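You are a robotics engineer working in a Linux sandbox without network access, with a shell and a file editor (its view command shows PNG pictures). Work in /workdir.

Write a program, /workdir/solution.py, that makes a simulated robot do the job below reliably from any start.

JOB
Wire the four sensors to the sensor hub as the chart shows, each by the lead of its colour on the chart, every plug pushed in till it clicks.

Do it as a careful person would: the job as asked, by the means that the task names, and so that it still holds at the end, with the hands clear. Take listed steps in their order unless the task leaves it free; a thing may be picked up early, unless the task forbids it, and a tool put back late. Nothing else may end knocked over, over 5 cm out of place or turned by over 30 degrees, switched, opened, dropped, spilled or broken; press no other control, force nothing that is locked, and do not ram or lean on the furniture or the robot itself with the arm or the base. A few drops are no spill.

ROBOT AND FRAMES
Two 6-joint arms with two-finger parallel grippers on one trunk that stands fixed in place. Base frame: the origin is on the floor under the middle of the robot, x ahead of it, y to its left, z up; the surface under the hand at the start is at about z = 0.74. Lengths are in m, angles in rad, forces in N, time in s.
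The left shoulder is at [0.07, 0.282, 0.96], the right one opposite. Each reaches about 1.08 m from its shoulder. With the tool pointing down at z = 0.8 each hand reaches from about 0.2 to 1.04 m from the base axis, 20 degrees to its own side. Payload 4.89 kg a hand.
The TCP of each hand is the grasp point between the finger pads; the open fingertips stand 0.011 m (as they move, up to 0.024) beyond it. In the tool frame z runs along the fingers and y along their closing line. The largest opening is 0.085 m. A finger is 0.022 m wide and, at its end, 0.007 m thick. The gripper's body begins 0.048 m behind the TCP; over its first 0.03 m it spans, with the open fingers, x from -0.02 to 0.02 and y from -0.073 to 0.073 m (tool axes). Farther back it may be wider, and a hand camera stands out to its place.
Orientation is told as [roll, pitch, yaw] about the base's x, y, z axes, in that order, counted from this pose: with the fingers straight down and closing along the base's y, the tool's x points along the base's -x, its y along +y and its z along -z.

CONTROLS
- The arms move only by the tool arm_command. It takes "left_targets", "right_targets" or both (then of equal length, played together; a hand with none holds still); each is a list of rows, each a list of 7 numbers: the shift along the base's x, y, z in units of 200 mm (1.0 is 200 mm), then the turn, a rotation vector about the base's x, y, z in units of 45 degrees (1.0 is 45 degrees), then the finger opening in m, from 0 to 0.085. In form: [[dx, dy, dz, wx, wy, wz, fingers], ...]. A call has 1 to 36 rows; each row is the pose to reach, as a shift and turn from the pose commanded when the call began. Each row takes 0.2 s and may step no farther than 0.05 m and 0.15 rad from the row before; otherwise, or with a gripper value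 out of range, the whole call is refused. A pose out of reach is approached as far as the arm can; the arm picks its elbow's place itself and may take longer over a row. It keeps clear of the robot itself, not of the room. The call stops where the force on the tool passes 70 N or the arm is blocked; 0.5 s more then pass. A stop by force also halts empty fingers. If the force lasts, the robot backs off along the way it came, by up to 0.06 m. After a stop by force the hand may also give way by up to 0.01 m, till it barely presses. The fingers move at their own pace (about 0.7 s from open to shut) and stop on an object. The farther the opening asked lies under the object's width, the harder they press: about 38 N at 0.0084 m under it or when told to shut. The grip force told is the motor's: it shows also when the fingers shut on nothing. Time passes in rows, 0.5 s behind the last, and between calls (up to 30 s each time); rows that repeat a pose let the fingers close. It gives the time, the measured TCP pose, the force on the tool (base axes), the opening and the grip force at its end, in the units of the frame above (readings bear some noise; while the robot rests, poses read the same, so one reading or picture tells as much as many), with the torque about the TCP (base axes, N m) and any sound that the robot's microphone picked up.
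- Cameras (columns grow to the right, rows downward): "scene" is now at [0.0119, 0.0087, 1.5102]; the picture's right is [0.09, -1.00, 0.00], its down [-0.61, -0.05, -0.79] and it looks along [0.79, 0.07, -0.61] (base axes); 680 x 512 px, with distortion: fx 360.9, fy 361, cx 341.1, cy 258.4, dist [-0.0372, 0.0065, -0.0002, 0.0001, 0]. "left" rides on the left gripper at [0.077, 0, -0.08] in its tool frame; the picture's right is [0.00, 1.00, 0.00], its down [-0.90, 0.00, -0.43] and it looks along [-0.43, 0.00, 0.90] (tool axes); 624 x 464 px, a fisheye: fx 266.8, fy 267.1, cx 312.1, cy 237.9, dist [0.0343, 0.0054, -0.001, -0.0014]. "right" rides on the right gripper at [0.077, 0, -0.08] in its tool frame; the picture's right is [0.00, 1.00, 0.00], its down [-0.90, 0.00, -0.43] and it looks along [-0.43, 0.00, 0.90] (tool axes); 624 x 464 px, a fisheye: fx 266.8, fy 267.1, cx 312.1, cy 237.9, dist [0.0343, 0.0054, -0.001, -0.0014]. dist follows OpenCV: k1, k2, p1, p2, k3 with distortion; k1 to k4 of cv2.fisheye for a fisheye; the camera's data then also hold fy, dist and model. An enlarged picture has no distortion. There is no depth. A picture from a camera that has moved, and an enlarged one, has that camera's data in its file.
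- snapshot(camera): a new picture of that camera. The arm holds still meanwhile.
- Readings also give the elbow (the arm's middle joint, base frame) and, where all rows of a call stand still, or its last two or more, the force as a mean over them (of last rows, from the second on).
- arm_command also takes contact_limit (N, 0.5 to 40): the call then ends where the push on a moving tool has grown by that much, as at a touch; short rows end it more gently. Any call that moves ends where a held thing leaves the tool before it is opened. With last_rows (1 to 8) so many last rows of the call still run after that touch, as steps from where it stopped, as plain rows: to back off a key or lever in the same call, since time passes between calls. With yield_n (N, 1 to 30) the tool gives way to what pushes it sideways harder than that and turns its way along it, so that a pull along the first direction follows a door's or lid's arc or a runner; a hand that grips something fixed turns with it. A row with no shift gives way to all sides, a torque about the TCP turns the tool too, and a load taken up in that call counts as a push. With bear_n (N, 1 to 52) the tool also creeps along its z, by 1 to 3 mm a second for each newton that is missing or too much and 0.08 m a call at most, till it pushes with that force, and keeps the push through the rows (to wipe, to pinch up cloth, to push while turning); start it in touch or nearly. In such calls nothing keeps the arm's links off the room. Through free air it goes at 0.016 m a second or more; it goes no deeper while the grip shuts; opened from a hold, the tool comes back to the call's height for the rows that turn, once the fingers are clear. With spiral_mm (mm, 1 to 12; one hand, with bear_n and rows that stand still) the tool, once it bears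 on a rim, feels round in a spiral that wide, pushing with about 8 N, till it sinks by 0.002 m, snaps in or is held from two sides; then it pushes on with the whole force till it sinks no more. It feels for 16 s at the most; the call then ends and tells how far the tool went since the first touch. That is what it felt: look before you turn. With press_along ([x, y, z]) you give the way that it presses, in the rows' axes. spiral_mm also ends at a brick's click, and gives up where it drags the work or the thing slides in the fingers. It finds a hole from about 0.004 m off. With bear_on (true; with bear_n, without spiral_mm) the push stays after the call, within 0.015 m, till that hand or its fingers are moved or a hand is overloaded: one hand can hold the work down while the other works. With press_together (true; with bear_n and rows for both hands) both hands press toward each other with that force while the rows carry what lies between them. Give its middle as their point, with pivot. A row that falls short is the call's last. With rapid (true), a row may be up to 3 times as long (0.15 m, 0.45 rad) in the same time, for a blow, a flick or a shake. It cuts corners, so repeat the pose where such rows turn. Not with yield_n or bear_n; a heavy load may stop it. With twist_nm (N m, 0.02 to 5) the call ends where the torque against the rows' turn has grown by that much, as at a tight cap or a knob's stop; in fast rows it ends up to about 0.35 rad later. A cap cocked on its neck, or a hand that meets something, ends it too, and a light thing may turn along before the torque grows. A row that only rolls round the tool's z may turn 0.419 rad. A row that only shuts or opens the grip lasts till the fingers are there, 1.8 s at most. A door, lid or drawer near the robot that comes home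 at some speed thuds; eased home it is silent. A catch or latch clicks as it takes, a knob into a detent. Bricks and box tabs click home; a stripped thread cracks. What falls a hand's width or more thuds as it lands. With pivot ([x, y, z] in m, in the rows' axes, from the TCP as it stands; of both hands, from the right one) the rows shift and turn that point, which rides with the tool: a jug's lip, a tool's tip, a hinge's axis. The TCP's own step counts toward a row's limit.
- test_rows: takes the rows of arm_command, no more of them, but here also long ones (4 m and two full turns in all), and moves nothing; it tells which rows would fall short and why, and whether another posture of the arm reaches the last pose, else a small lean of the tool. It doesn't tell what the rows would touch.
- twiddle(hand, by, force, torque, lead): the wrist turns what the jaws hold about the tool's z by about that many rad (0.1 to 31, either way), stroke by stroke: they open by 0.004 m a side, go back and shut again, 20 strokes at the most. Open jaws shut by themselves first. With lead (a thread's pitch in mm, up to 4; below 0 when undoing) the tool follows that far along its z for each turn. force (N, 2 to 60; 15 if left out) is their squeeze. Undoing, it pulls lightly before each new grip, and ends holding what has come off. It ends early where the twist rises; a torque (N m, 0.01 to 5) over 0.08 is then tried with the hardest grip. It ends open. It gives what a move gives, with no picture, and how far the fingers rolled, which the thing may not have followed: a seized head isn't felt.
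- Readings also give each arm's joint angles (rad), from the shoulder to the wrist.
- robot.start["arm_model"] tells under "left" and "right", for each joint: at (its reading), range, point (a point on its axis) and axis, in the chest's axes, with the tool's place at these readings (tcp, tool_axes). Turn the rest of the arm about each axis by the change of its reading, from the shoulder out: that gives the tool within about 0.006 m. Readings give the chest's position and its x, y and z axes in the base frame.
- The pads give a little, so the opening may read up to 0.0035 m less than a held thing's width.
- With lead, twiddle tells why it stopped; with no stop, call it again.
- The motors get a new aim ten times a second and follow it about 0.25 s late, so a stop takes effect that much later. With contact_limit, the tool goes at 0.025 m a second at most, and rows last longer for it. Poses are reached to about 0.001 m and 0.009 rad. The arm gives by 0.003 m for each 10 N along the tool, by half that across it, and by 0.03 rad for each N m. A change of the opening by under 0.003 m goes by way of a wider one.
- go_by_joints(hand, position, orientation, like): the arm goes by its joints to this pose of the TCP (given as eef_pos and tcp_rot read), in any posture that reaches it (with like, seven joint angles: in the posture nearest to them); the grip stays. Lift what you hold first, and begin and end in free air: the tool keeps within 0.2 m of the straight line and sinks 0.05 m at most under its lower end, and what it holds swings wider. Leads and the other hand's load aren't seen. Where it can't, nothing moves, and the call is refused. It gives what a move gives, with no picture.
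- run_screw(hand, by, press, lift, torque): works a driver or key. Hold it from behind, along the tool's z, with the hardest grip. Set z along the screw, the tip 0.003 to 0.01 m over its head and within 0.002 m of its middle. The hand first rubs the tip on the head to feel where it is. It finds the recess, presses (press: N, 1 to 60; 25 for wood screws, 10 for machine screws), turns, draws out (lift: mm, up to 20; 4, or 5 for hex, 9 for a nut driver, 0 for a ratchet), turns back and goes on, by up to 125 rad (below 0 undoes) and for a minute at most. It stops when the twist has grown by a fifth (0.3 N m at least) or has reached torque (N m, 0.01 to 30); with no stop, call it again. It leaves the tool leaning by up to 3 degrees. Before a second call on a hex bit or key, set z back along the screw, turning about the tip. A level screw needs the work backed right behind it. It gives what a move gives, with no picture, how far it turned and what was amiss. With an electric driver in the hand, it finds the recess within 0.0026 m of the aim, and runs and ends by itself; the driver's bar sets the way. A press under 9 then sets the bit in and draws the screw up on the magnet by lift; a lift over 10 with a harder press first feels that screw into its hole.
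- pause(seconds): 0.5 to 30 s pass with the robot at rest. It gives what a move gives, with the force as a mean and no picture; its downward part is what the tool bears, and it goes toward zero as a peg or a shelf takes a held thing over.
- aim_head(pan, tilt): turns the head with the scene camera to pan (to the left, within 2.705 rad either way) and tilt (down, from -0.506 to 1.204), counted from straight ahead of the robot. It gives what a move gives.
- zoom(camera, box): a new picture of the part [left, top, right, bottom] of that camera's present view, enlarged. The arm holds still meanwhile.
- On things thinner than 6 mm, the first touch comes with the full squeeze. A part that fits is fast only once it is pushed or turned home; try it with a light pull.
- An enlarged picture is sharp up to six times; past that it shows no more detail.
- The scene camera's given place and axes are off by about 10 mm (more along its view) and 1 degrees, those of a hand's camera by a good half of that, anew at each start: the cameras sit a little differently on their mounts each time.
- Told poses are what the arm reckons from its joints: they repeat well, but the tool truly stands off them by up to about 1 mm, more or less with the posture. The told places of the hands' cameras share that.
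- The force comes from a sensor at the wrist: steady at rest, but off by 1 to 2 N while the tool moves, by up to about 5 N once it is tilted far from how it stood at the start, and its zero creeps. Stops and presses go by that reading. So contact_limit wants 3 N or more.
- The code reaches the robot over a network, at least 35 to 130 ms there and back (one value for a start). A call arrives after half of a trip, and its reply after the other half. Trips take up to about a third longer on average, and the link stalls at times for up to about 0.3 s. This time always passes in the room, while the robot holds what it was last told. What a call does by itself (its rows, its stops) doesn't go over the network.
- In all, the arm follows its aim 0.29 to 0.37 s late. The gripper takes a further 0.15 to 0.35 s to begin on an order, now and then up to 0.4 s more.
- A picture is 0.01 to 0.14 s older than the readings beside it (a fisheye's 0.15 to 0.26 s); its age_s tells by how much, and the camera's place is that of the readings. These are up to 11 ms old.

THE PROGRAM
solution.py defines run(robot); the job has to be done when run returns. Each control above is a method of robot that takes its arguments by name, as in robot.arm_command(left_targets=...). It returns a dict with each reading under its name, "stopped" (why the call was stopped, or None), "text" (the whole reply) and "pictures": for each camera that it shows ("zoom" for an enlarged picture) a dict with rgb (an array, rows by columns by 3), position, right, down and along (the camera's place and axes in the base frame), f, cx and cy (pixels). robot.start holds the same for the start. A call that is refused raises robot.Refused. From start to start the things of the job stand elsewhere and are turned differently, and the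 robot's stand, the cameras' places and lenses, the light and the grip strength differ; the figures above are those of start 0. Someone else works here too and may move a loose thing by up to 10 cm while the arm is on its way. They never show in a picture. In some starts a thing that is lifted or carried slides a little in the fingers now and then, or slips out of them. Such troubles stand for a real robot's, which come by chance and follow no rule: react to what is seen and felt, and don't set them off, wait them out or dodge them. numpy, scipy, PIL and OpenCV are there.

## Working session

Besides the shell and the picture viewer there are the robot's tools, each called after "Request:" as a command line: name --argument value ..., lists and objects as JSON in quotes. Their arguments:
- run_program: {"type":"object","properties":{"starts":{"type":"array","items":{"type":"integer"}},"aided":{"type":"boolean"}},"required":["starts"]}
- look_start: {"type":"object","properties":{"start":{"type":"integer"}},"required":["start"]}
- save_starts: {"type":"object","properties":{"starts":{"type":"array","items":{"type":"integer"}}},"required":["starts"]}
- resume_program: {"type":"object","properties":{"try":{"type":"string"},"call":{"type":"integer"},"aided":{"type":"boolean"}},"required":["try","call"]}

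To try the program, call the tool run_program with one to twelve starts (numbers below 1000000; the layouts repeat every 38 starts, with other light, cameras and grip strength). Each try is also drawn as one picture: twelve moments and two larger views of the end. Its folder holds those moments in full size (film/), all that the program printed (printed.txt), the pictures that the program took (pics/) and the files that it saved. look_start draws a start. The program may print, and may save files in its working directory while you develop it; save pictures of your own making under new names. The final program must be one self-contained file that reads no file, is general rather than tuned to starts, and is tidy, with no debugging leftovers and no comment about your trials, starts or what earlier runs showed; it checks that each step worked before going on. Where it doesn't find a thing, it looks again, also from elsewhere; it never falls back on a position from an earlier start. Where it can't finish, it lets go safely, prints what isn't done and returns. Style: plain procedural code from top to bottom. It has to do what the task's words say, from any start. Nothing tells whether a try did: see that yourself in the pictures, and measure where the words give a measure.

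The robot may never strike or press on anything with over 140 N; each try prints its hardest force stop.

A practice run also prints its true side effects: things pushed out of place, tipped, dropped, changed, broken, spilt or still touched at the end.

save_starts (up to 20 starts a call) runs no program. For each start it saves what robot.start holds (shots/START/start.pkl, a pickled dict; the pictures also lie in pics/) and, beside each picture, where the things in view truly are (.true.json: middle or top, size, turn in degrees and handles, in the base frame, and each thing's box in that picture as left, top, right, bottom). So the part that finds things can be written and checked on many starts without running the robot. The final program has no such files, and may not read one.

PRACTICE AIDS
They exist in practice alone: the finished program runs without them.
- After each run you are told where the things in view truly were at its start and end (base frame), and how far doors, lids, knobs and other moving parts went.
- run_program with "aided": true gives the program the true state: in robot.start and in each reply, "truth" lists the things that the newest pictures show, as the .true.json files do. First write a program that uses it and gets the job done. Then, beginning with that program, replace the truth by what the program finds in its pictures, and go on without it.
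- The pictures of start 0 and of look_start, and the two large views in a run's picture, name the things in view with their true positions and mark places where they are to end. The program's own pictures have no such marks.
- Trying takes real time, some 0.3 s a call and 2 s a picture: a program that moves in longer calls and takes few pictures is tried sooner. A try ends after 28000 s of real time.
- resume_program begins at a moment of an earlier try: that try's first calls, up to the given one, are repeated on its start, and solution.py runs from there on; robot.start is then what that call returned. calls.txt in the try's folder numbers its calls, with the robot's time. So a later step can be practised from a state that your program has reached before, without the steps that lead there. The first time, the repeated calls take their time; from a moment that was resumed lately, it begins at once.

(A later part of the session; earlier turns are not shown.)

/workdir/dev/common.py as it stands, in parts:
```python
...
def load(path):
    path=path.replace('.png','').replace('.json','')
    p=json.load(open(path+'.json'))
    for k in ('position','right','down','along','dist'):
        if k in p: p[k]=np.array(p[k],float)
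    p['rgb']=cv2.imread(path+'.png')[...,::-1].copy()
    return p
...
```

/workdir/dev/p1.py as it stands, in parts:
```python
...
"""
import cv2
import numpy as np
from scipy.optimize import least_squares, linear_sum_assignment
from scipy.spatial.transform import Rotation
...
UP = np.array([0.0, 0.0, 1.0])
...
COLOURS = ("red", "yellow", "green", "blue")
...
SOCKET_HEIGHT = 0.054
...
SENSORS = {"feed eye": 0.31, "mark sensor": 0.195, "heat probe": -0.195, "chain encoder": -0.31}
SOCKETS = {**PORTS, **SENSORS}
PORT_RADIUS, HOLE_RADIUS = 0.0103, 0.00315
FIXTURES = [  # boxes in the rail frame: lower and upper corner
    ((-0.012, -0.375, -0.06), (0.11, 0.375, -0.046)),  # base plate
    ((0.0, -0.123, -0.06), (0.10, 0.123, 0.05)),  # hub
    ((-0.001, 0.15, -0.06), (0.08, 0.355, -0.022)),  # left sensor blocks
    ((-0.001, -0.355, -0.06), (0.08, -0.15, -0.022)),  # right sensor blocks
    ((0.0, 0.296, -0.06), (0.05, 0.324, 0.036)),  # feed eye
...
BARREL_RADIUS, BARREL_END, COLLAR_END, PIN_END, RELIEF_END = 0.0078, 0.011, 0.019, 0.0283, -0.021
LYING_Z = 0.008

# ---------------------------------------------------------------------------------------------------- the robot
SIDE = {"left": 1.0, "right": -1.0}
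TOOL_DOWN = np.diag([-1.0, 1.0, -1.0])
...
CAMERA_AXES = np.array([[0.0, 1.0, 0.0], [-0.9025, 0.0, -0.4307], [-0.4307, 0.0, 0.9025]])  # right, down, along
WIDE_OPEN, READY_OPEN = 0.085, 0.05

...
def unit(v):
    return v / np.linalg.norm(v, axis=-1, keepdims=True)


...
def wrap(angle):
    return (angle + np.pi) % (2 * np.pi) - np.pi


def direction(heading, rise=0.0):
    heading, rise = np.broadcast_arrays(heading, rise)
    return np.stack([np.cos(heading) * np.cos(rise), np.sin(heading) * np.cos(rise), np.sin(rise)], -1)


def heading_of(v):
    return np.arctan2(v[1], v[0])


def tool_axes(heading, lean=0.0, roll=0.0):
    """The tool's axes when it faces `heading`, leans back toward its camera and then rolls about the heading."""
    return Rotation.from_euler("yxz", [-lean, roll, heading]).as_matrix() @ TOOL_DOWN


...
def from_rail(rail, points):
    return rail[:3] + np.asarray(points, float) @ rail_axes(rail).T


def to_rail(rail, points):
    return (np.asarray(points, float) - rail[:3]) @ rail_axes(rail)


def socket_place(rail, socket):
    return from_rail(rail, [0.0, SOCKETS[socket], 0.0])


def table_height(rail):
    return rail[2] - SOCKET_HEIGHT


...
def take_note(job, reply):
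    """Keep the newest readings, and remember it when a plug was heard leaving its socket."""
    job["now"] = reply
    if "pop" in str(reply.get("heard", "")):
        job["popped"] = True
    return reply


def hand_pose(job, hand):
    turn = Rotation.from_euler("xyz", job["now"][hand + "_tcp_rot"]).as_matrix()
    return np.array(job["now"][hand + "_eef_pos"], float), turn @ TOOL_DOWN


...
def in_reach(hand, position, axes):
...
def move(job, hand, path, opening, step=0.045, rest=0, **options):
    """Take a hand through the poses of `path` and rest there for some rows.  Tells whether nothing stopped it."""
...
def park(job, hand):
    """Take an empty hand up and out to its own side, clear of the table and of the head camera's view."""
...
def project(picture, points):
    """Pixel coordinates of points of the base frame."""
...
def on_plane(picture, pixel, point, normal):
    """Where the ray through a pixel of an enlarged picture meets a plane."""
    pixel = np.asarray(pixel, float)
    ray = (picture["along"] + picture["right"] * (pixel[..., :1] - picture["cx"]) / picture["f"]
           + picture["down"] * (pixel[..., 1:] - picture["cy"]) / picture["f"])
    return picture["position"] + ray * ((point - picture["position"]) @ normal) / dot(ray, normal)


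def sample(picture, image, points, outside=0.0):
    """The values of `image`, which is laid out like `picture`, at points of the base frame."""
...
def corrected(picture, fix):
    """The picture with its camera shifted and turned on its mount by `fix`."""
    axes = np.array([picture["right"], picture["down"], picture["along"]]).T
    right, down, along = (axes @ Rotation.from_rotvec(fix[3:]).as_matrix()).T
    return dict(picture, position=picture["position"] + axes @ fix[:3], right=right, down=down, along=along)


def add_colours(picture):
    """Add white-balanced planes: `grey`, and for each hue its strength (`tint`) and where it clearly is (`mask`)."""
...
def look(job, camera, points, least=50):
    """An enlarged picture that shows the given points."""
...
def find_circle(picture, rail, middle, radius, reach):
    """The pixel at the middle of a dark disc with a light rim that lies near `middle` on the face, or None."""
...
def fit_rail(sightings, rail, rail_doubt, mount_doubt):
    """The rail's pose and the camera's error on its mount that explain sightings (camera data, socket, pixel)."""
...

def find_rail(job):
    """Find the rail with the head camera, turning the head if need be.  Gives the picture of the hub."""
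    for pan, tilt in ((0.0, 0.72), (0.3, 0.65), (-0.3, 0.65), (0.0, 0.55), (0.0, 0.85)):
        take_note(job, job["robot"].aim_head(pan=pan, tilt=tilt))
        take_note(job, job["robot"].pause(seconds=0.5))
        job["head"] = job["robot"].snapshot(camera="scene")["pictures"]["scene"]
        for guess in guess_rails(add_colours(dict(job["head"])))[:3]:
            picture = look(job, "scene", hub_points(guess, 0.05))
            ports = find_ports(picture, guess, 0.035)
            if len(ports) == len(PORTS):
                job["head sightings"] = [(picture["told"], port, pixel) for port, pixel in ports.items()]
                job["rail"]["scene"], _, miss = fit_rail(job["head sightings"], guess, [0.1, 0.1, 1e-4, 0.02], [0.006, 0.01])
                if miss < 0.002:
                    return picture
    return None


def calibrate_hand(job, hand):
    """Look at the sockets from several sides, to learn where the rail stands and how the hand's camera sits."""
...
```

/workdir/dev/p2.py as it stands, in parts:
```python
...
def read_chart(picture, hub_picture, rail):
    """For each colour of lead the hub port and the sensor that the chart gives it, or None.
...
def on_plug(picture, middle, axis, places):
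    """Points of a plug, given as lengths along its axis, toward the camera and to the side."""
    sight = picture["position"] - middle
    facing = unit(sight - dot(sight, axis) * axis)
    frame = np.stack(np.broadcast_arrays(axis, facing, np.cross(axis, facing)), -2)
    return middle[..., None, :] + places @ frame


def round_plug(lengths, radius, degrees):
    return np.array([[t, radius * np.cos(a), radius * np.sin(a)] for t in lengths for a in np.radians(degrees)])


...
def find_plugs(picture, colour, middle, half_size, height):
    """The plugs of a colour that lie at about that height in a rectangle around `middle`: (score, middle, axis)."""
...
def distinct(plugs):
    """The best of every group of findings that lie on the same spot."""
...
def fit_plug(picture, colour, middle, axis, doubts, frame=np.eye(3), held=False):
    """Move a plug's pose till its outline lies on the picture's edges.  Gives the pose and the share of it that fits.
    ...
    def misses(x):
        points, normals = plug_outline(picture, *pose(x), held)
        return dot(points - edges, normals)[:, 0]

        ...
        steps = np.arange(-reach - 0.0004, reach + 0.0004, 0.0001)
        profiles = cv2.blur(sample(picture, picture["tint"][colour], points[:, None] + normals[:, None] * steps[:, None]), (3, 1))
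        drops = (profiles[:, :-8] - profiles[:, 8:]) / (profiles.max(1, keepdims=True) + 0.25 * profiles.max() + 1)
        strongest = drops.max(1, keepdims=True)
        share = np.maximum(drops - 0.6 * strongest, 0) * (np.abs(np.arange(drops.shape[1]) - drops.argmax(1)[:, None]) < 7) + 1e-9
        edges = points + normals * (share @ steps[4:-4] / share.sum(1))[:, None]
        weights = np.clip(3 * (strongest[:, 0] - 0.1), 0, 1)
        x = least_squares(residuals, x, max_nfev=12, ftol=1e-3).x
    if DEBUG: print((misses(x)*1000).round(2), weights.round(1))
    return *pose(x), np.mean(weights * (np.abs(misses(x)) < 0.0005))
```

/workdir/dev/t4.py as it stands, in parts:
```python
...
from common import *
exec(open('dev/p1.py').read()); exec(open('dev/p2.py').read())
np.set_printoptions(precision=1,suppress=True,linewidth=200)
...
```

```bash
cd /workdir && python - <<'E'
s=open('dev/p2.py').read()
s=s.replace("    if DEBUG: print((misses(x)*1000).round(2), weights.round(1))\n","")
open('dev/p2.py','w').write(s)
s=open('dev/p1.py').read()
s=s.replace('''    return Rotation.from_euler("yxz", [-lean, roll, heading]).as_matrix() @ TOOL_DOWN''','''    return Rotation.from_euler("yxz", np.stack(np.broadcast_arrays(-lean, roll, heading), -1)).as_matrix() @ TOOL_DOWN''')
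s=s.replace('''    """Keep the newest readings, and remember it when a plug was heard leaving its socket."""
    job["now"] = reply
    if "pop" in str(reply.get("heard", "")):
        job["popped"] = True
    return reply''','''    """Keep the newest readings, and the sounds of plugs that latch or come out."""
    job["now"] = reply
    job["sounds"] += re.findall("snap|pop", str(reply.get("heard", "")))
    return reply''')
s=s.replace("import cv2\n","import itertools\nimport re\n\nimport cv2\n")
s=s.replace("from scipy.optimize import least_squares, linear_sum_assignment","from scipy.optimize import least_squares")
s=s.replace("WIDE_OPEN, READY_OPEN = 0.085, 0.05","FINGERTIP = 0.024  # how far the nearly shut fingers reach beyond the TCP\nWIDE_OPEN, READY_OPEN, RELEASE_OPEN, SHUT = 0.085, 0.04, 0.0225, 0.0\nLEAN = 0.2  # how far the tool leans back from the sockets while it holds a level plug")
s=s.replace('''def find_rail(job):
    """Find the rail with the head camera, turning the head if need be.  Gives the picture of the hub."""''','''def find_rail_and_chart(job):
    """Find the rail and read the chart with the head camera, turning the head if need be."""''')
s=s.replace('''                if miss < 0.002:
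                    return picture
    return None''','''                rail = job["rail"]["scene"]
                chart = look(job, "scene", from_rail(rail, [[0.1, y, z] for y in (-0.38, 0.38) for z in (0.0, 0.32)]))
                wiring = read_chart(chart, picture, rail) if miss < 0.002 else None
                if wiring:
                    return wiring
    return None''')
open('dev/p1.py','w').write(s)
E
cat > dev/p3.py <<'E'


# ---------------------------------------------------------------------------------------------------- the leads

def seated_pose(rail, socket):
    return from_rail(rail, [0.0005 - COLLAR_END, SOCKETS[socket], 0.0]), direction(rail[3])


def colour_for(job, socket):
    return next(colour for colour, sockets in job["wiring"].items() if socket in sockets)


def open_sockets(job, colour):
    return [socket for socket in job["wiring"][colour] if socket not in job["seated"]]


def loose_plugs(job, pictures, rail, middle, half_size):
    """The plugs that lie in a rectangle around `middle` and do not sit in a socket."""
    plugs = []
    for colour in COLOURS:
        found = []
        for picture in pictures:
            fixed = [seated_pose(rail, socket)[0] for socket in job["seated"] if colour_for(job, socket) == colour]
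            for score, place, axis in find_plugs(picture, colour, middle, half_size, table_height(rail) + LYING_Z):
                sight = unit(place - picture["position"])
                if all(np.linalg.norm(np.cross(point - place, sight)) > 0.011 for point in fixed):
                    found.append((score, place, axis))
        plugs += [{"colour": colour, "middle": place, "axis": axis, "picture": max(pictures, key=lambda p: -off_middle(p, place))}
                  for _, place, axis in distinct(found)[:len(open_sockets(job, colour))]]
    return plugs


def off_middle(picture, point):
    return np.abs(project(picture, point) / picture["rgb"].shape[1::-1] - 0.5).max()


def survey(job):
    """Look over the table with the head camera.  Gives the loose plugs, and forgets plugs that left their sockets."""
    rail = job["rail"]["scene"]
    corners = np.array([[x, y, -SOCKET_HEIGHT] for x in (0.08, -0.3) for y in (-0.3, 0.3)])
    pictures = [look(job, "scene", from_rail(rail, corners + [0, y, 0])) for y in (0.25, -0.25)]
    for socket in sorted(job["seated"]):
        middle, axis = seated_pose(rail, socket)
        picture = min(pictures, key=lambda p: off_middle(p, middle))
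        points = on_plug(picture, middle, axis, round_plug(np.linspace(-0.008, 0.008, 5), BARREL_RADIUS, (-40, -15, 15, 40)))
        if sample(picture, picture["mask"][colour_for(job, socket)], points).mean() < 0.25:
            job["seated"].remove(socket)
    job["views"] = pictures
    return loose_plugs(job, pictures, rail, from_rail(rail, [-0.145, 0, 0]), (0.14, 0.56))


def trace_cable(picture, colour, start, heading, rail, length):
    """Follow a cable over the table.  Gives points on it, 8 mm apart, and its headings there."""
    image = cv2.GaussianBlur(picture["mask"][colour], (0, 0), 0.0012 * picture["f"] / np.linalg.norm(start - picture["position"]))
    points, headings, point, gap = [], [], start.copy(), 0
    turns = np.linspace(-0.45, 0.45, 19)
    for _ in range(round(length / 0.008)):
        point[2] = max(point[2] - 0.0012, table_height(rail) + CABLE_RADIUS)
        ahead = point + direction(heading + turns)[:, None] * np.array([0.005, 0.008, 0.011, 0.014, 0.017])[:, None]
        scores = sample(picture, image, ahead).mean(1) - 0.4 * turns ** 2
        heading += turns[scores.argmax()]
        point = point + 0.008 * direction(heading)
        gap = gap + 1 if scores.max() < 0.3 else 0
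        if gap > 3:
            break
        if not gap:
            points.append(point.copy())
            headings.append(heading)
    return np.reshape(points, (-1, 3)), np.array(headings)


# ---------------------------------------------------------------------------------------------------- planning

def gripper_points(opening):
    """Points on the outside of the gripper, in the tool's frame."""
    inner = opening / 2
    points = [*itertools.product((0.06, 0.082, 0.103), (-0.016, 0.016), (-0.115, -0.074)),
              *itertools.product((-0.06, -0.045), (-0.02, 0.0, 0.02), (-0.128, -0.082))]
    for height in np.arange(0.0, 0.1, 0.012):
        outer = np.interp(height, (0.0, 0.008, 0.05, 0.096), (inner + 0.007, inner + 0.014, inner + 0.033, 0.067))
        half = 0.011 if height < 0.04 else 0.02
        across = np.linspace(inner, outer, 2 + int((outer - inner) / 0.016))
        points += itertools.product((-half, 0.0, half), np.r_[across, -across], [FINGERTIP - height])
    return np.array(points)


def fixture_clearance(job, rail, points):
    """How far each group of points keeps from the rail, the chart and the seated plugs."""
    plugs = [((-0.04, SOCKETS[socket] - 0.009, -0.009), (0.0, SOCKETS[socket] + 0.009, 0.009)) for socket in job["seated"]]
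    x, y, z = np.moveaxis(to_rail(rail, points).astype(np.float32), -1, 0)
    nearest = np.ones_like(x)
    for (x0, y0, z0), (x1, y1, z1) in FIXTURES + plugs:
        nearest = np.minimum(nearest, np.maximum.reduce([x0 - x, x - x1, y0 - y, y - y1, z0 - z, z - z1]))
    return nearest.min(-1)


def plug_clearance(plugs, points):
    """How far each group of points keeps from some loose plugs."""
    nearest = np.ones(points.shape[:-2])
    for plug in plugs:
        offsets = points - plug["middle"]
        along = np.clip(offsets @ plug["axis"], -0.008, COLLAR_END)
        nearest = np.minimum(nearest, np.linalg.norm(offsets - along[..., None] * plug["axis"], axis=-1).min(-1) - BARREL_RADIUS)
    return nearest


def spine_of(plug, rail):
    """Places along a plug and the first stretch of its cable: points, headings, radii and lengths from the middle."""
    lengths = np.array([0.012, 0.006, 0.0, -0.006, -0.012, -0.018])
    points = plug["middle"] + lengths[:, None] * plug["axis"]
    heading = heading_of(plug["axis"])
    cable, headings = trace_cable(plug["picture"], plug["colour"], plug["middle"] + RELIEF_END * plug["axis"], heading + np.pi, rail, 0.2)
    return (np.r_[points, cable], np.r_[lengths * 0 + heading, headings - np.pi], np.r_[lengths * 0 + BARREL_RADIUS, headings * 0 + CABLE_RADIUS],
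            np.r_[lengths, RELIEF_END - 0.008 * np.arange(1, len(cable) + 1)])


def clutter_image(picture, colour, points, radii):
    """Where the picture shows leads, leaving out the given stretch of the lead of one colour."""
    own = picture["mask"][colour].copy()
    pixels = np.round(project(picture, points)).astype(int).tolist()
    widths = 2 * (radii + 0.0025) * picture["f"] / np.linalg.norm(points - picture["position"], axis=1)
    for first, second, width in zip(pixels, pixels[1:], widths):
        cv2.line(own, first, second, 0.0, int(width) + 1)
    return np.max([own] + [picture["mask"][other] for other in COLOURS if other != colour], axis=0)


def rate_grasps(job, rail, picture, clutter, others, points, axes, radius, opening):
    """The TCP's places for taking the lead at `points` with the given tool axes, and how awkward each grasp is."""
    corners = np.array([*itertools.product((-0.011, 0.011), (-opening / 2 - 0.007, opening / 2 + 0.007), [FINGERTIP])])
    drop = -(axes[:, 2] @ corners.T).min(1)
    depth = np.maximum((table_height(rail) + drop - points[:, 2]) / -axes[:, 2, 2], FINGERTIP - 0.008)
    positions = points - depth[:, None] * axes[:, :, 2]
    shape = gripper_points(opening)
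    body = positions[:, None] + shape @ axes.transpose(0, 2, 1)
    hard = np.minimum(fixture_clearance(job, rail, body), fixture_clearance(job, rail, body - HOVER * axes[:, None, :, 2]))
    soft = plug_clearance(others, body[:, shape[:, 2] > 0.005])
    cost = 20.0 * (hard < 0.001) + 0.8 * np.clip(1 - hard / 0.006, 0, 1) + 5.0 * (soft < -0.002) + np.clip(0.6 - soft / 0.005, 0, 1)
    cost += 400 * np.maximum(min(0.005, radius) - (FINGERTIP - depth), 0) + 20.0 * (depth > FINGERTIP - 0.0008)
    level = unit(axes * [[1], [1], [0]] + 1e-9).transpose(0, 2, 1)[:, :2] * [1, 1, 0]
    level = unit(axes.transpose(0, 2, 1)[:, :2] * [1, 1, 0])
    for low, high, height, weight in ((0.0, radius, 2 * radius, 16.0), (radius + 0.002, opening / 2 + 0.008, CABLE_RADIUS, 8.0)):
        across = np.linspace(low, high, 5)
        spots = points[:, None] + np.array([*itertools.product(np.linspace(-0.013, 0.013, 9), np.r_[across, -across])]) @ level
        spots[..., 2] = table_height(rail) + height
        cost += weight * sample(picture, clutter, spots).mean(1)
    return positions, cost


def grasp_choices(job, rail, plug, others, proper):
    """Ways to take a plug, least awkward first.  A proper grasp holds it ready for a socket; any other can move it."""
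    points, headings, radii, lengths = spine_of(plug, rail)
    clutter = clutter_image(plug["picture"], plug["colour"], points, radii)
    others = [other for other in others if 0.012 < np.linalg.norm(other["middle"] - plug["middle"]) < 0.3]
    rise = np.arcsin(plug["axis"][2])
    if proper:
        points, lengths = plug["middle"] + np.outer([0.0, -0.004], plug["axis"]), np.array([0.0, -0.004])
        groups = [((0, 1), (0, -0.2, 0.2, -0.4, 0.4), (LEAN + rise, LEAN + rise + 0.15), np.linspace(-0.3, 0.3, 9), opening) for opening in (0.028, 0.022)]
    else:
        cable = range(8, len(points), 2)
        groups = [(range(6), (0, -0.4, 0.4, np.pi), (0.0,), np.linspace(-0.4, 0.4, 9), opening) for opening in (0.028, 0.022)]
        groups += [(cable, (0, np.pi), (0.0,), (0.0, -0.1, 0.1), 0.014)] * (len(cable) > 0)
    choices = []
    for *values, opening in groups:
        place, twist, lean, roll = np.array([*itertools.product(*values)]).T
        place = place.astype(int)
        axes = tool_axes(headings[place] + twist, np.maximum(lean, 0.0), roll)
        positions, cost = rate_grasps(job, rail, plug["picture"], clutter, others, points[place], axes, radii[place[0]], opening)
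        cost += 1.2 * np.abs(np.sin(twist)) + 0.5 * np.abs(roll) + 0.5 * (lean - lean.min()) + 0.2 * (opening == 0.022)
        cost += (40 if proper else 10) * np.abs(lengths[place])
        choices += [{"cost": cost[k], "position": positions[k], "axes": axes[k], "opening": opening, "length": lengths[place[k]],
                     "point": points[place[k]], "proper": proper} for k in np.flatnonzero(cost < 15)]
    return sorted(choices, key=lambda grasp: grasp["cost"])


def hover_pose(grasp):
    return grasp["position"] - HOVER * grasp["axes"][:, 2], grasp["axes"]


def best_grasp(choices, hand):
    """The first of the choices that the hand can reach."""
    reachable = (grasp for grasp in choices[:150] if in_reach(hand, grasp["position"], grasp["axes"]) and in_reach(hand, *hover_pose(grasp)))
    return next(reachable, {"cost": np.inf})


def hands_for(job, socket):
    axes = tool_axes(job["rail"]["scene"][3], LEAN)
    return [hand for hand in SIDE if in_reach(hand, socket_place(job["rail"][hand], socket) + 0.02 * UP, axes)]


def choose_step(job, plugs):
    """The plug to take next, the hand for it, the socket it is meant for, and a first grasp."""
    rail, steps = job["rail"]["scene"], []
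    for plug in plugs:
        proper, others = (grasp_choices(job, rail, plug, plugs, kind) for kind in (True, False))
        sockets = open_sockets(job, plug["colour"])
        place = to_rail(rail, plug["middle"])
        setbacks = sum(colour == plug["colour"] and np.linalg.norm(spot - plug["middle"]) < 0.025 for colour, spot in job["setbacks"])
        for hand, socket in itertools.product(SIDE, sockets):
            grasp = best_grasp(proper, hand)
            if hand not in hands_for(job, socket) or grasp["cost"] + 0.5 * setbacks > AWKWARD:
                grasp = best_grasp(others, hand)
            cost = grasp["cost"] + 3.0 * (not grasp.get("proper")) + setbacks - 0.3 * SIDE[hand] * (place[1] + SOCKETS[socket])
            if len(sockets) == 2:
                partners = [to_rail(rail, other["middle"])[0] for other in plugs if other["colour"] == plug["colour"]]
                cost += 1.5 + 0.7 * (socket in SENSORS) - 8 * max(partners) + 2 * (place[0] - min(partners))
            steps.append((cost, plug, hand, socket, grasp))
    cost, *step = min(steps, key=lambda step: step[0], default=[np.inf])
    return step if np.isfinite(cost) else None


def choose_resting_pose(job, hand, plug, grasp, plugs, socket):
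    """The tool pose that lays a held lead down with its plug in the clear, in reach of a hand that serves the socket."""
    rail = job["rail"]["scene"]
    limp = grasp["length"] < RELIEF_END
    turns = (0.0,) if limp else (0.0, -0.5, 0.5, -1.0, 1.0, -1.6, 1.6)
    x, y, turn = np.array([*itertools.product(np.arange(-0.17, -0.07, 0.015), np.arange(-0.3, 0.31, 0.02), turns)]).T
    middles = from_rail(rail, np.stack([x, y, 0 * x + LYING_Z - SOCKET_HEIGHT], -1))
    axes = tool_axes(heading_of(plug["axis"]) + turn, LEAN)
    others = [other for other in plugs if np.linalg.norm(other["middle"] - plug["middle"]) > 0.012]
    positions, cost = np.zeros_like(middles), np.zeros(len(x))
    for picture, part in zip(job["views"], (y > 0, y <= 0)):
        points, _, radii, _ = spine_of(dict(plug, picture=picture), rail)
        clutter = clutter_image(picture, plug["colour"], points, radii)
        positions[part], cost[part] = rate_grasps(job, rail, picture, clutter, others, middles[part], axes[part], BARREL_RADIUS, 0.04)
    shift = np.linalg.norm(middles - plug["middle"], axis=1)
    cost += 6 * shift + 2.0 * (shift < 0.035) + 0.3 * np.abs(turn) + 0.3 * np.abs(wrap(heading_of(plug["axis"]) + turn - rail[3]))
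    for k in np.argsort(cost):
        spin = Rotation.from_euler("z", turn[k]).as_matrix()
        pose = middles[k] + spin @ (grasp["position"] - plug["middle"]), spin @ grasp["axes"]
        pose[0][2] = grasp["position"][2] - max(grasp["point"][2] - table_height(rail) - LYING_Z - 0.002, 0)
        spare = [positions[k] - 0.04 * SIDE[taker] * np.array([0, 1, 0]) for taker in SIDE]
        if (in_reach(hand, *pose) and fixture_clearance(job, rail, pose[0] + gripper_points(0.03) @ pose[1].T) > 0.005
                and any(in_reach(taker, place, axes[k]) for taker, place in zip(SIDE, spare) if taker in hands_for(job, socket))):
            return pose
    return grasp["position"], grasp["axes"]


# ---------------------------------------------------------------------------------------------------- handling

def look_closely(job, hand, plug, plugs, grasp, socket):
    """Hover over a plug and measure it with the hand's camera.  Gives it, its neighbours and a grasp, or None."""
    rail = job["rail"][hand]
    for _ in range(4):
        if not move(job, hand, [hover_pose(grasp)], grasp["opening"], rest=2):
            return None
        picture = look(job, hand, [place + 0.065 * direction(turn) for place in (plug["middle"], grasp["point"]) for turn in np.arange(8) * np.pi / 4])
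        near = loose_plugs(job, [picture], rail, plug["middle"], (0.07, 0.07))
        same = [other for other in near if other["colour"] == plug["colour"]]
        if not same:
            return None
        plug = min(same, key=lambda other: np.linalg.norm(other["middle"] - plug["middle"]))
        plug["middle"], plug["axis"], fit = fit_plug(picture, plug["colour"], plug["middle"], plug["axis"], np.array([0.003, 0.003, 0.002, 0.08, 0.08, 0.1]))
        plugs = near + [other for other in plugs if np.abs(other["middle"] - plug["middle"]).max() > 0.06]
        planned = grasp
        grasp = best_grasp(grasp_choices(job, rail, plug, plugs, True), hand) if hand in hands_for(job, socket) else {"cost": np.inf}
        if grasp["cost"] > AWKWARD - 0.5 * (not planned["proper"]):
            grasp = best_grasp(grasp_choices(job, rail, plug, plugs, False), hand)
        if not np.isfinite(grasp["cost"]):
            return None
        if np.linalg.norm(grasp["point"] - planned["point"]) < 0.02 and grasp["axes"][:, 0] @ planned["axes"][:, 0] > 0.8:
            break
    return plug, plugs, grasp


def grip(job, hand, opening):
    """Shut or open the fingers where the hand stands.  Gives the opening that they reach."""
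    take_note(job, job["robot"].arm_command(**{hand + "_targets": [[0.0] * 6 + [opening]]}))
    return job["now"][hand + "_opening"]


def withdraw(job, hand, opening):
    """Let go and draw the fingers back along their length."""
    grip(job, hand, opening)
    position, axes = hand_pose(job, hand)
    move(job, hand, [(position - 0.03 * axes[:, 2], axes), (position - 0.09 * axes[:, 2], axes)], opening, step=0.025, rest=1)


def take(job, hand, grasp):
    """Go down around the lead till the fingertips touch, and shut.  Tells whether the fingers hold what they should."""
    position, axes, opening = grasp["position"], grasp["axes"], grasp["opening"]
    move(job, hand, [(position - 0.06 * axes[:, 2], axes), (position - 0.02 * axes[:, 2], axes)], opening, step=0.03, rest=1)
    move(job, hand, [(position + 0.003 * axes[:, 2], axes)], opening, step=0.004, contact_limit=3.5)
    short = (position - hand_pose(job, hand)[0]) @ axes[:, 2]
    if short > 0.0055:
        return False
    thin = grasp["length"] < RELIEF_END
    move(job, hand, [(position - (short + (0.0004 if thin else 0.0012)) * axes[:, 2], axes)], opening)
    low, high = (0.001, 0.01) if thin else (0.0135, 0.017) if grasp["proper"] else (0.004, 0.018)
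    return low < grip(job, hand, SHUT) < high


def holds(job, hand):
    return job["now"][hand + "_opening"] > 0.012


def measure_held(job, hand, colour, held, also=()):
    """Look at the plug in the fingers.  Gives the picture, and the plug's middle and axis in the tool's frame or None."""
    position, axes = hand_pose(job, hand)
    middle, axis = position + axes @ held[0], axes @ held[1]
    frame = [middle + length * axis + side * axes[:, 1] for length in (-0.035, 0.035) for side in (-0.018, 0.018)]
    picture = look(job, hand, [*frame, *also])
    middle, axis, fit = fit_plug(picture, colour, middle, axis, np.array([0.0025, 0.0008, 0.002, 0.02, 0.1, 0.02]), axes, held=True)
    return picture, (((middle - position) @ axes, axis @ axes) if fit > 0.45 else None)


def pose_for(rail, held, pin):
    """The tool pose that holds the plug square to the sockets with the tip of its pin at `pin`."""
    axes = tool_axes(rail[3], np.clip(np.arctan2(held[1][2], -held[1][0]), 0.1, 0.7))
    return pin - axes @ (held[0] + PIN_END * held[1]), axes


def push_home(job, hand, rail, search):
    """Press the held plug along the sockets' axis, feeling for the hole if asked to.  Tells whether it clicked."""
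    del job["sounds"][:]
    options = {"spiral_mm": 5.0} if search else {}
    take_note(job, job["robot"].arm_command(**{hand + "_targets": [[0.0] * 6 + [SHUT]] * 7}, bear_n=22.0,
                                            press_along=direction(rail[3]).tolist(), **options))
    return job["sounds"][-1:] == ["snap"]


def plug_in(job, hand, plug, socket):
    """Carry the held plug to its socket and push it in till it clicks.  Tells whether it did."""
    rail = job["rail"][hand]
    inward, hole = direction(rail[3]), socket_place(rail, socket)
    position, axes = hand_pose(job, hand)
    held = (plug["middle"] - position) @ axes * [1, 0, 1], unit(plug["axis"] @ axes * [1, 0, 1])
    lifted = position - 0.04 * axes[:, 2]
    raised = lifted - inward * max(to_rail(rail, lifted)[0] + 0.07, 0)
    raised[2] = rail[2] + 0.045
    over = pose_for(rail, held, hole - 0.042 * inward + 0.028 * UP)
    if not (move(job, hand, [(lifted, axes), (raised, axes), over], SHUT, step=0.025) and holds(job, hand)):
        return False
    for attempt in range(4):
        if not (move(job, hand, [pose_for(rail, held, hole - 0.03 * inward)], SHUT, step=0.02, rest=2) and holds(job, hand)):
            return False
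        picture, held = measure_held(job, hand, plug["colour"], held, [hole + 0.014 * UP])
        if held is None or not -0.006 < -held[0][0] + 0.0 < 0.012 and False:
            return False
        pixel = find_circle(picture, rail, hole, HOLE_RADIUS, 0.003)
        aim = hole if pixel is None else on_plane(picture, pixel, hole, inward)
        if not move(job, hand, [pose_for(rail, held, aim - gap * inward) for gap in (0.02, 0.003)], SHUT, step=0.01, rest=1):
            return False
        if push_home(job, hand, rail, search=attempt % 2 == 1):
            return True
        position, axes = hand_pose(job, hand)
        move(job, hand, [(position - 0.015 * inward, axes)], SHUT, step=0.005)
    return False


def lay_down(job, hand, pose, lift):
    """Carry what the hand holds to a pose on the table, `lift` above it on the way, and let go."""
    position, axes = hand_pose(job, hand)
    way = [(position - 0.004 * axes[:, 2], axes), (pose[0] + (lift + 0.004) * UP, pose[1])]
    move(job, hand, way, SHUT, step=0.015)
    position, axes = hand_pose(job, hand)
    move(job, hand, [(np.r_[position[:2], pose[0][2] + 0.001], axes)], SHUT, step=0.005, contact_limit=4.0)
    withdraw(job, hand, 0.026)


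def wire_one_plug(job, plugs, plug, hand, socket, grasp):
    """Take a plug and seat it, or first move it to where it can be taken properly."""
    seen = look_closely(job, hand, plug, plugs, grasp, socket)
    job["setbacks"].append((plug["colour"], plug["middle"]))
    if seen is None:
        return
    plug, plugs, grasp = seen
    resting = choose_resting_pose(job, hand, plug, grasp, plugs, socket)
    if not take(job, hand, grasp):
        withdraw(job, hand, grasp["opening"])
    elif not grasp["proper"]:
        lay_down(job, hand, resting, 0.006)
    elif plug_in(job, hand, plug, socket):
        job["seated"].add(socket)
        withdraw(job, hand, RELEASE_OPEN)
    elif holds(job, hand):
        lay_down(job, hand, resting, 0.05)
    else:
        withdraw(job, hand, RELEASE_OPEN)


def run(robot):
    job = {"robot": robot, "now": robot.start, "sounds": [], "rail": {}, "seated": set(), "setbacks": [],
           "fix": {camera: np.zeros(6) for camera in ("scene", "left", "right")}}
    for hand in SIDE:
        park(job, hand)
    job["wiring"] = find_rail_and_chart(job)
    if job["wiring"] is None:
        print("Not done: nothing is wired, because the hub or the chart could not be made out.")
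        return
    if not all([calibrate_hand(job, hand) for hand in SIDE]):
        print("Not done: nothing is wired, because a hand's camera could not make out the sockets.")
        return
    rail = (job["rail"]["left"] + job["rail"]["right"]) / 2
    job["rail"]["scene"], job["fix"]["scene"], _ = fit_rail(job["head sightings"], rail, [1e-4] * 4, [0.008, 0.012])

    for _ in range(MOST_STEPS):
        plugs = survey(job)
        step = choose_step(job, plugs)
        if step is None:
            break
        wire_one_plug(job, plugs, *step)
        park(job, step[1])

    for colour in COLOURS:
        for socket in open_sockets(job, colour):
            print("Not done: the %s lead is not plugged into %s." % (colour, socket))
E
python - <<'E'
s=open('/workdir/dev/p3.py').read()
s=s.replace("    level = unit(axes * [[1], [1], [0]] + 1e-9).transpose(0, 2, 1)[:, :2] * [1, 1, 0]\n","")
s=s.replace("        if held is None or not -0.006 < -held[0][0] + 0.0 < 0.012 and False:","        if held is None:")
open('/workdir/dev/p3.py','w').write(s)
s=open('/workdir/dev/p1.py').read()
s=s.replace("LYING_Z = 0.008\n","CABLE_RADIUS, LYING_Z = 0.0021, 0.008\n")
s=s.replace("while it holds a level plug\n","while it holds a level plug\nHOVER = 0.11  # how far back along the fingers the hand stands to look at a plug\nAWKWARD = 1.6  # a plug whose best grasp costs more than this is moved first\nMOST_STEPS = 18\n")
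open('/workdir/dev/p1.py','w').write(s)
E
cat > dev/dbg.py <<'E'


# ======================= development only
import pickle, time, traceback
np.set_printoptions(precision=1, suppress=True, linewidth=220)
_F = open('log.txt', 'w')
_J = {}
def LOG(*a):
    j = _J.get('job')
    print('%6.1f' % (j['now']['time_s'] if j else 0), *a, file=_F, flush=True)
def _r(p):
    return to_rail(_J['job']['rail']['scene'], p) * 1000
def _pl(p):
    return '%s %s h%.0f r%.0f' % (p['colour'], _r(p['middle']).round(), np.degrees(heading_of(p['axis'])), np.degrees(np.arcsin(p['axis'][2])))
def _g(g):
    if 'axes' not in g: return 'none'
    e = np.degrees(Rotation.from_matrix(g['axes'] @ TOOL_DOWN).as_euler('yxz'))
    return '%s c%.2f t%.0f w%.0f lean%.0f roll%.0f h%.0f' % ('PROPER' if g['proper'] else 'move', g['cost'], g['length'] * 1000, g['opening'] * 1000, -e[0], e[1], e[2])
def _st(h):
    n = _J['job']['now']
    return 'tcp %s F %s op %.1f' % (_r(n[h + '_eef_pos']), np.array(n[h + '_wrist_force']), n[h + '_opening'] * 1000)
def _wrap(name, after):
    f = globals()[name]
    def g(*a, **k):
        if a and isinstance(a[0], dict) and 'robot' in a[0]: _J['job'] = a[0]
        r = f(*a, **k)
        try: after(r, *a, **k)
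        except Exception: LOG('logerr', traceback.format_exc())
        return r
    globals()[name] = g
_N = {'pic': 0, 'steps': 0, 'moves': 0, 'pushes': 0, 'bad': []}
def _note(r, job, reply):
    if reply.get('heard'): LOG('   heard', reply['heard'])
    if reply.get('stopped') and 'as much as was asked' not in reply['stopped']: LOG('   STOP', reply['stopped'][:150]); _N['bad'].append('stop@%.0f' % reply['time_s'])
    if 'pop' in str(reply.get('heard')): _N['bad'].append('pop@%.0f' % reply['time_s'])
_wrap('take_note', _note)
_wrap('find_rail_and_chart', lambda r, job: LOG('chart', r))
_wrap('calibrate_hand', lambda r, job, h: LOG('cal', h, r, job['rail'][h] * 1000, job['fix'][h] * 1000))
def _sv(r, job):
    _N['steps'] += 1
    LOG('SURVEY', _N['steps'], 'seated', len(job['seated']), '|', '; '.join(_pl(p) for p in r))
    pickle.dump({k: job[k] for k in ('rail', 'fix', 'wiring', 'seated', 'setbacks')}, open('job%02d.pkl' % _N['steps'], 'wb'))
    a, b = [p['rgb'][..., ::-1] for p in job['views'][:2]]
    n = min(len(a), len(b)); cv2.imwrite('sv%02d.jpg' % _N['steps'], np.hstack([a[:n], b[:n]]))
_wrap('survey', _sv)
_wrap('choose_step', lambda r, job, plugs: LOG(' choose', r and (_pl(r[0]), r[1], r[2], _g(r[3]))))
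def _lc(r, job, *a):
    LOG(' close', r and (_pl(r[0]), _g(r[2])))
    if r is None: _N['bad'].append('unseen@%.0f' % job['now']['time_s'])
    else: cv2.imwrite('cl%02d.jpg' % _N['steps'], r[0]['picture']['rgb'][::-1, ::-1, ::-1])
_wrap('look_closely', _lc)
def _tk(r, job, h, g):
    LOG(' take', r, 'short %.1f' % ((g['position'] - hand_pose(job, h)[0]) @ g['axes'][:, 2] * 1000), _st(h))
    if not r: _N['bad'].append('take@%.0f' % job['now']['time_s'])
_wrap('take', _tk)
def _fp(r, pic, colour, m, a, *x, **k):
    LOG('   fit q%.2f' % r[2], (r[0] - m) * 1000)
_wrap('fit_plug', _fp)
def _mh(r, job, h, colour, held, *a):
    f = lambda q: q and '%s lean %.1f' % (q[0] * 1000, np.degrees(np.arctan2(q[1][2], -q[1][0])))
    LOG('  held', f(held), '->', f(r[1]))
    _N['pic'] += 1; cv2.imwrite('hd%02d_%d.jpg' % (_N['steps'], _N['pic']), r[0]['rgb'][::-1, ::-1, ::-1])
    if 'truth' in job['now']:
        T = job['robot'].snapshot(camera=h)['truth']; p, ax = hand_pose(job, h)
        t = min([t for t in T if 'plug' in t['name']], key=lambda t: np.linalg.norm(np.array(t['centre']) - p))
        est = r[1] and (r[1][0] + 0.0037 * r[1][1]) * 1000
        LOG('  truth centre', (np.array(t['centre']) - p) @ ax * 1000, 'tilt', t['tilt'], 'est', est)
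_wrap('measure_held', _mh)
def _fc(r, pic, rail, middle, radius, reach):
    if _N['steps']: LOG('  ring', r is not None and (on_plane(pic, r, middle, direction(rail[3])) - middle) * 1000)
_wrap('find_circle', _fc)
def _ph(r, job, h, *a, **k):
    _N['pushes'] += 1; LOG('  push', r, k, _st(h))
    if not r: _N['bad'].append('push@%.0f' % job['now']['time_s'])
_wrap('push_home', _ph)
def _pi(r, job, h, *a):
    LOG(' plug_in', r, _st(h))
    if not r: _N['bad'].append(('fail@%.0f' if holds(job, h) else 'slip@%.0f') % job['now']['time_s'])
_wrap('plug_in', _pi)
def _ld(r, job, h, pose, *a):
    _N['moves'] += 1; LOG(' laid at', _r(pose[0]))
_wrap('lay_down', _ld)
_run = run
def run(robot):
    try: _run(robot)
    except Exception:
        LOG(traceback.format_exc()); print(traceback.format_exc()[-600:])
    j = _J['job']
    print('seated', len(j['seated']), 'steps', _N['steps'] - 1, 'moves', _N['moves'], 'pushes', _N['pushes'], 't %.0f' % j['now']['time_s'], *_N['bad'])
E
cat > dev/build.sh <<'E'
cd /workdir
if [ "$1" = final ]; then cat dev/p1.py dev/p2.py dev/p3.py > solution.py; else cat dev/p1.py dev/p2.py dev/p3.py dev/dbg.py > solution.py; fi
python -m py_compile solution.py && wc -l solution.py
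E
sh dev/build.sh
cat > dev/t7.py <<'E'
import sys,pickle,time; sys.path.insert(0,'dev')
from common import *
for f in ('p1','p2','p3'): exec(open('dev/%s.py'%f).read())
np.set_printoptions(precision=1,suppress=True,linewidth=200)
def _g(g):
    if 'axes' not in g: return 'none'
    e = np.degrees(Rotation.from_matrix(g['axes'] @ TOOL_DOWN).as_euler('yxz'))
    return '%s c%.2f t%.0f w%.0f lean%.0f roll%.0f h%.0f' % ('PROPER' if g['proper'] else 'move', g['cost'], g['length'] * 1000, g['opening'] * 1000, -e[0], e[1], e[2])
if __name__=='__main__':
  for k in (9,33):
    d='runs/008_start%d/'%k
    job=pickle.load(open(d+'job.pkl','rb')); rail=job['rail']['scene']
    job.update(seated=set(),setbacks=[],wiring={'yellow': ('hub 3', 'feed eye'), 'green': ('hub 5', 'mark sensor'), 'red': ('hub 2', 'heat probe'), 'blue': ('hub 6', 'chain encoder')})
    fs=sorted(glob.glob(d+'pics/*zoom.png'))
    ps=[add_colours(corrected(load(f),job['fix']['scene'])) for f in fs[-6:-4]][::-1]
    job['views']=ps
    plugs=loose_plugs(job,ps,rail,from_rail(rail,[-0.145,0,0]),(0.14,0.56))
    for p in plugs:
        a,b=[grasp_choices(job,rail,p,plugs,q) for q in (True,False)]
        print(p['colour'],to_rail(rail,p['middle'])[:2]*1000,'%.0f'%np.degrees(heading_of(p['axis'])),[_g(best_grasp(a,h)) for h in SIDE],_g(b[0]) if b else None)
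    t0=time.time(); s=choose_step(job,plugs); print(s[0]['colour'],s[1],s[2],_g(s[3]),time.time()-t0)
    t0=time.time(); r=choose_resting_pose(job,s[1],s[0],s[3],plugs,s[2]); print(to_rail(rail,r[0])*1000,time.time()-t0)
E
python dev/t7.py
```

```text
1106 solution.py
red [ -20.8 -168.7] 88 ['none', 'none'] move c4.80 t-221 w14 lean-0 roll0 h76
red [ -46.3 -151.1] 88 ['PROPER c2.21 t0 w22 lean11 roll-13 h76', 'PROPER c1.76 t0 w22 lean11 roll-9 h76'] move c0.97 t-45 w14 lean-0 roll-6 h91
yellow [-183.7  -58.8] 110 ['PROPER c0.00 t0 w28 lean11 roll0 h110', 'PROPER c0.00 t0 w28 lean11 roll0 h110'] move c0.00 t0 w28 lean-0 roll0 h110
yellow [-135.7  -59. ] 107 ['PROPER c0.00 t0 w28 lean11 roll0 h107', 'PROPER c0.00 t0 w28 lean11 roll0 h107'] move c0.00 t0 w28 lean-0 roll0 h107
green [-173.6  194.2] -113 ['PROPER c0.00 t0 w28 lean11 roll0 h-113', 'PROPER c0.77 t0 w28 lean11 roll4 h-90'] move c0.00 t0 w28 lean-0 roll0 h-113
green [-125.4  190.2] -115 ['PROPER c0.98 t-4 w28 lean11 roll0 h-127', 'none'] move c0.18 t-18 w28 lean-0 roll0 h-115
blue [-78.3  59.3] -55 ['PROPER c0.00 t0 w28 lean11 roll0 h-55', 'PROPER c0.00 t0 w28 lean11 roll0 h-55'] move c0.00 t0 w28 lean-0 roll0 h-55
blue [-49.1  98.3] -55 ['PROPER c0.24 t0 w28 lean11 roll0 h-44', 'PROPER c0.24 t0 w28 lean11 roll0 h-44'] move c0.42 t-18 w28 lean-0 roll0 h-55
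blue right hub 6 PROPER c0.00 t0 w28 lean11 roll0 h-55 0.746896505355835
[-113.2   41.6  -28.3] 0.12818360328674316
red [-61.2 -37.4] 73 ['PROPER c0.47 t0 w28 lean11 roll0 h50', 'PROPER c0.47 t0 w28 lean11 roll0 h50'] move c0.29 t-18 w28 lean-0 roll-6 h73
red [-29.2 -70.2] 67 ['PROPER c2.57 t0 w22 lean20 roll-9 h44', 'PROPER c2.57 t0 w22 lean20 roll-9 h44'] move c1.34 t-125 w14 lean-0 roll0 h70
yellow [-159.2  -64.4] 77 ['PROPER c0.00 t0 w28 lean11 roll0 h77', 'PROPER c0.00 t0 w28 lean11 roll0 h77'] move c0.00 t0 w28 lean-0 roll0 h77
yellow [-201.6  -51. ] 103 ['PROPER c0.00 t0 w28 lean11 roll0 h103', 'PROPER c0.00 t0 w28 lean11 roll0 h103'] move c0.00 t0 w28 lean-0 roll0 h103
green [-130.8  155. ] -95 ['PROPER c0.00 t0 w28 lean11 roll0 h-95', 'PROPER c0.30 t0 w28 lean11 roll4 h-95'] move c0.00 t0 w28 lean-0 roll0 h-95
green [-177.   141.8] -92 ['PROPER c0.00 t0 w28 lean11 roll-0 h-92', 'PROPER c0.00 t0 w28 lean11 roll-0 h-92'] move c0.00 t0 w28 lean-0 roll0 h-92
blue [-120.2   19.2] -62 ['PROPER c0.00 t0 w28 lean11 roll0 h-62', 'PROPER c0.00 t0 w28 lean11 roll0 h-62'] move c0.00 t0 w28 lean-0 roll0 h-62
blue [-86.2  54.2] -62 ['PROPER c0.00 t0 w28 lean11 roll0 h-62', 'PROPER c0.00 t0 w28 lean11 roll0 h-62'] move c0.00 t0 w28 lean-0 roll0 h-62
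blue right hub 6 PROPER c0.00 t0 w28 lean11 roll0 h-62 0.7751152515411377
[-128.6  -19.7  -28.3] 0.1431565284729004
```

Request:
run_program --starts '[0,1,24,33]' --aided true

```text
start 0: the program ran to its end; ended at 25 s after 40 calls; force stops 0; side effects: none; picture: runs/009_start0/film.png
truly, at the start (base frame, m): yellow lead middle [0.647, -0.268, 0.743]; yellow plug middle [0.61, -0.117, 0.748], turned 24.0 degrees; yellow plug middle [0.658, -0.129, 0.748], turned 6.0 degrees; green lead middle [0.638, 0.184, 0.743]; green plug middle [0.621, 0.03, 0.748], turned 179.0 degrees; green plug middle [0.667, 0.046, 0.748], turned 3.0 degrees; red lead middle [0.739, -0.173, 0.743]; red plug middle [0.671, -0.033, 0.748], turned 19.0 degrees; red plug middle [0.72, -0.034, 0.748], turned 19.0 degrees; blue lead middle [0.7, 0.28, 0.743]; blue plug middle [0.725, 0.126, 0.748], turned -166.0 degrees; blue plug middle [0.763, 0.155, 0.748], turned 18.0 degrees
truly, at the end (base frame, m): yellow lead middle [0.647, -0.268, 0.743]; yellow plug middle [0.61, -0.117, 0.748], turned 24.0 degrees; yellow plug middle [0.658, -0.129, 0.748], turned 6.0 degrees; green lead middle [0.638, 0.184, 0.743]; green plug middle [0.621, 0.03, 0.748], turned 179.0 degrees; green plug middle [0.667, 0.046, 0.748], turned 3.0 degrees; red lead middle [0.739, -0.173, 0.743]; red plug middle [0.671, -0.033, 0.748], turned 19.0 degrees; red plug middle [0.72, -0.034, 0.748], turned 19.0 degrees; blue lead middle [0.7, 0.28, 0.743]; blue plug middle [0.725, 0.126, 0.748], turned -166.0 degrees; blue plug middle [0.763, 0.155, 0.748], turned 18.0 degrees
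Not done: nothing is wired, because the hub or the chart could not be made out.
seated 0 steps -1 moves 0 pushes 0 t 24

start 1: the program ran to its end; ended at 22 s after 27 calls; force stops 0; side effects: none; picture: runs/009_start1/film.png
truly, at the start (base frame, m): yellow lead middle [0.625, -0.046, 0.728]; yellow plug middle [0.651, 0.105, 0.748], turned -22.0 degrees; yellow plug middle [0.691, 0.072, 0.748], turned -22.0 degrees; green lead middle [0.664, 0.422, 0.743]; green plug middle [0.688, 0.268, 0.748], turned -163.0 degrees; green plug middle [0.727, 0.297, 0.748], turned -164.0 degrees; red lead middle [0.811, -0.133, 0.743]; red plug middle [0.777, 0.019, 0.748], turned 5.0 degrees; red plug middle [0.824, 0.007, 0.748], turned 5.0 degrees; blue lead middle [0.763, 0.334, 0.743]; blue plug middle [0.751, 0.179, 0.748], turned -176.0 degrees; blue plug middle [0.796, 0.198, 0.748], turned 4.0 degrees
truly, at the end (base frame, m): yellow lead middle [0.625, -0.046, 0.728]; yellow plug middle [0.651, 0.105, 0.748], turned -22.0 degrees; yellow plug middle [0.691, 0.072, 0.748], turned -22.0 degrees; green lead middle [0.664, 0.422, 0.743]; green plug middle [0.688, 0.268, 0.748], turned -163.0 degrees; green plug middle [0.727, 0.297, 0.748], turned -164.0 degrees; red lead middle [0.811, -0.133, 0.743]; red plug middle [0.777, 0.019, 0.748], turned 5.0 degrees; red plug middle [0.824, 0.007, 0.748], turned 5.0 degrees; blue lead middle [0.763, 0.334, 0.743]; blue plug middle [0.751, 0.179, 0.748], turned -176.0 degrees; blue plug middle [0.796, 0.198, 0.748], turned 4.0 degrees
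Not done: nothing is wired, because the hub or the chart could not be made out.
seated 0 steps -1 moves 0 pushes 0 t 21

start 24: the program ran to its end; ended at 332 s after 205 calls; force stops 0; side effects: none; picture: runs/009_start24/film.png
truly, at the start (base frame, m): yellow lead middle [0.706, -0.425, 0.743]; yellow plug middle [0.661, -0.275, 0.748], turned 7.0 degrees; yellow plug middle [0.735, -0.283, 0.748], turned 178.0 degrees; green lead middle [0.628, -0.006, 0.733]; green plug middle [0.675, -0.153, 0.748], turned -151.0 degrees; green plug middle [0.708, -0.118, 0.748], turned -151.0 degrees; red lead middle [0.739, -0.312, 0.744]; red plug middle [0.766, -0.159, 0.748], turned -18.0 degrees; red plug middle [0.804, -0.188, 0.748], turned -17.0 degrees; blue lead middle [0.785, 0.148, 0.743]; blue plug middle [0.76, -0.006, 0.748], turned 179.0 degrees; blue plug middle [0.806, 0.009, 0.748], turned -1.0 degrees
truly, at the end (base frame, m): yellow lead middle [0.667, -0.124, 0.679]; yellow plug middle [0.629, -0.131, 0.445], turned -69.0 degrees; yellow plug middle [0.85, -0.082, 0.793], turned -145.0 degrees; green lead middle [0.69, -0.11, 0.753]; green plug middle [0.849, -0.154, 0.792], turned -93.0 degrees; green plug middle [0.817, -0.062, 0.748], turned -88.0 degrees; red lead middle [0.724, -0.136, 0.753]; red plug middle [0.85, -0.046, 0.793], turned -87.0 degrees; red plug middle [0.838, -0.096, 0.748], turned -34.0 degrees; blue lead middle [0.733, -0.305, 0.764]; blue plug middle [0.849, -0.191, 0.793], turned 131.0 degrees; blue plug middle [0.85, -0.41, 0.793], turned -82.0 degrees
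Not done: the red lead is not plugged into heat probe.
Not done: the yellow lead is not plugged into feed eye.
Not done: the green lead is not plugged into mark sensor.
seated 5 steps 17 moves 3 pushes 5 t 332 unseen@210 unseen@268 unseen@276 unseen@284 unseen@291 unseen@299 unseen@307 unseen@314 unseen@322 unseen@329

start 33: the program ran to its end; ended at 22 s after 30 calls; force stops 0; side effects: none; picture: runs/009_start33/film.png
truly, at the start (base frame, m): yellow lead middle [0.629, -0.196, 0.745]; yellow plug middle [0.611, -0.047, 0.749], turned -3.0 degrees; yellow plug middle [0.655, -0.061, 0.748], turned 166.0 degrees; green lead middle [0.667, 0.29, 0.743]; green plug middle [0.636, 0.137, 0.748], turned 177.0 degrees; green plug middle [0.683, 0.151, 0.748], turned 177.0 degrees; red lead middle [0.72, -0.187, 0.743]; red plug middle [0.754, -0.034, 0.748], turned 145.0 degrees; red plug middle [0.785, -0.066, 0.748], turned -17.0 degrees; blue lead middle [0.708, 0.172, 0.743]; blue plug middle [0.695, 0.016, 0.748], turned -154.0 degrees; blue plug middle [0.729, 0.05, 0.748], turned 26.0 degrees
truly, at the end (base frame, m): yellow lead middle [0.629, -0.196, 0.745]; yellow plug middle [0.611, -0.047, 0.749], turned -3.0 degrees; yellow plug middle [0.655, -0.061, 0.748], turned 166.0 degrees; green lead middle [0.667, 0.29, 0.743]; green plug middle [0.636, 0.137, 0.748], turned 177.0 degrees; green plug middle [0.683, 0.151, 0.748], turned 177.0 degrees; red lead middle [0.72, -0.187, 0.743]; red plug middle [0.754, -0.034, 0.748], turned 145.0 degrees; red plug middle [0.785, -0.066, 0.748], turned -17.0 degrees; blue lead middle [0.708, 0.172, 0.743]; blue plug middle [0.695, 0.016, 0.748], turned -154.0 degrees; blue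 plug middle [0.729, 0.05, 0.748], turned 26.0 degrees
Not done: nothing is wired, because the hub or the chart could not be made out.
seated 0 steps -1 moves 0 pushes 0 t 21
```

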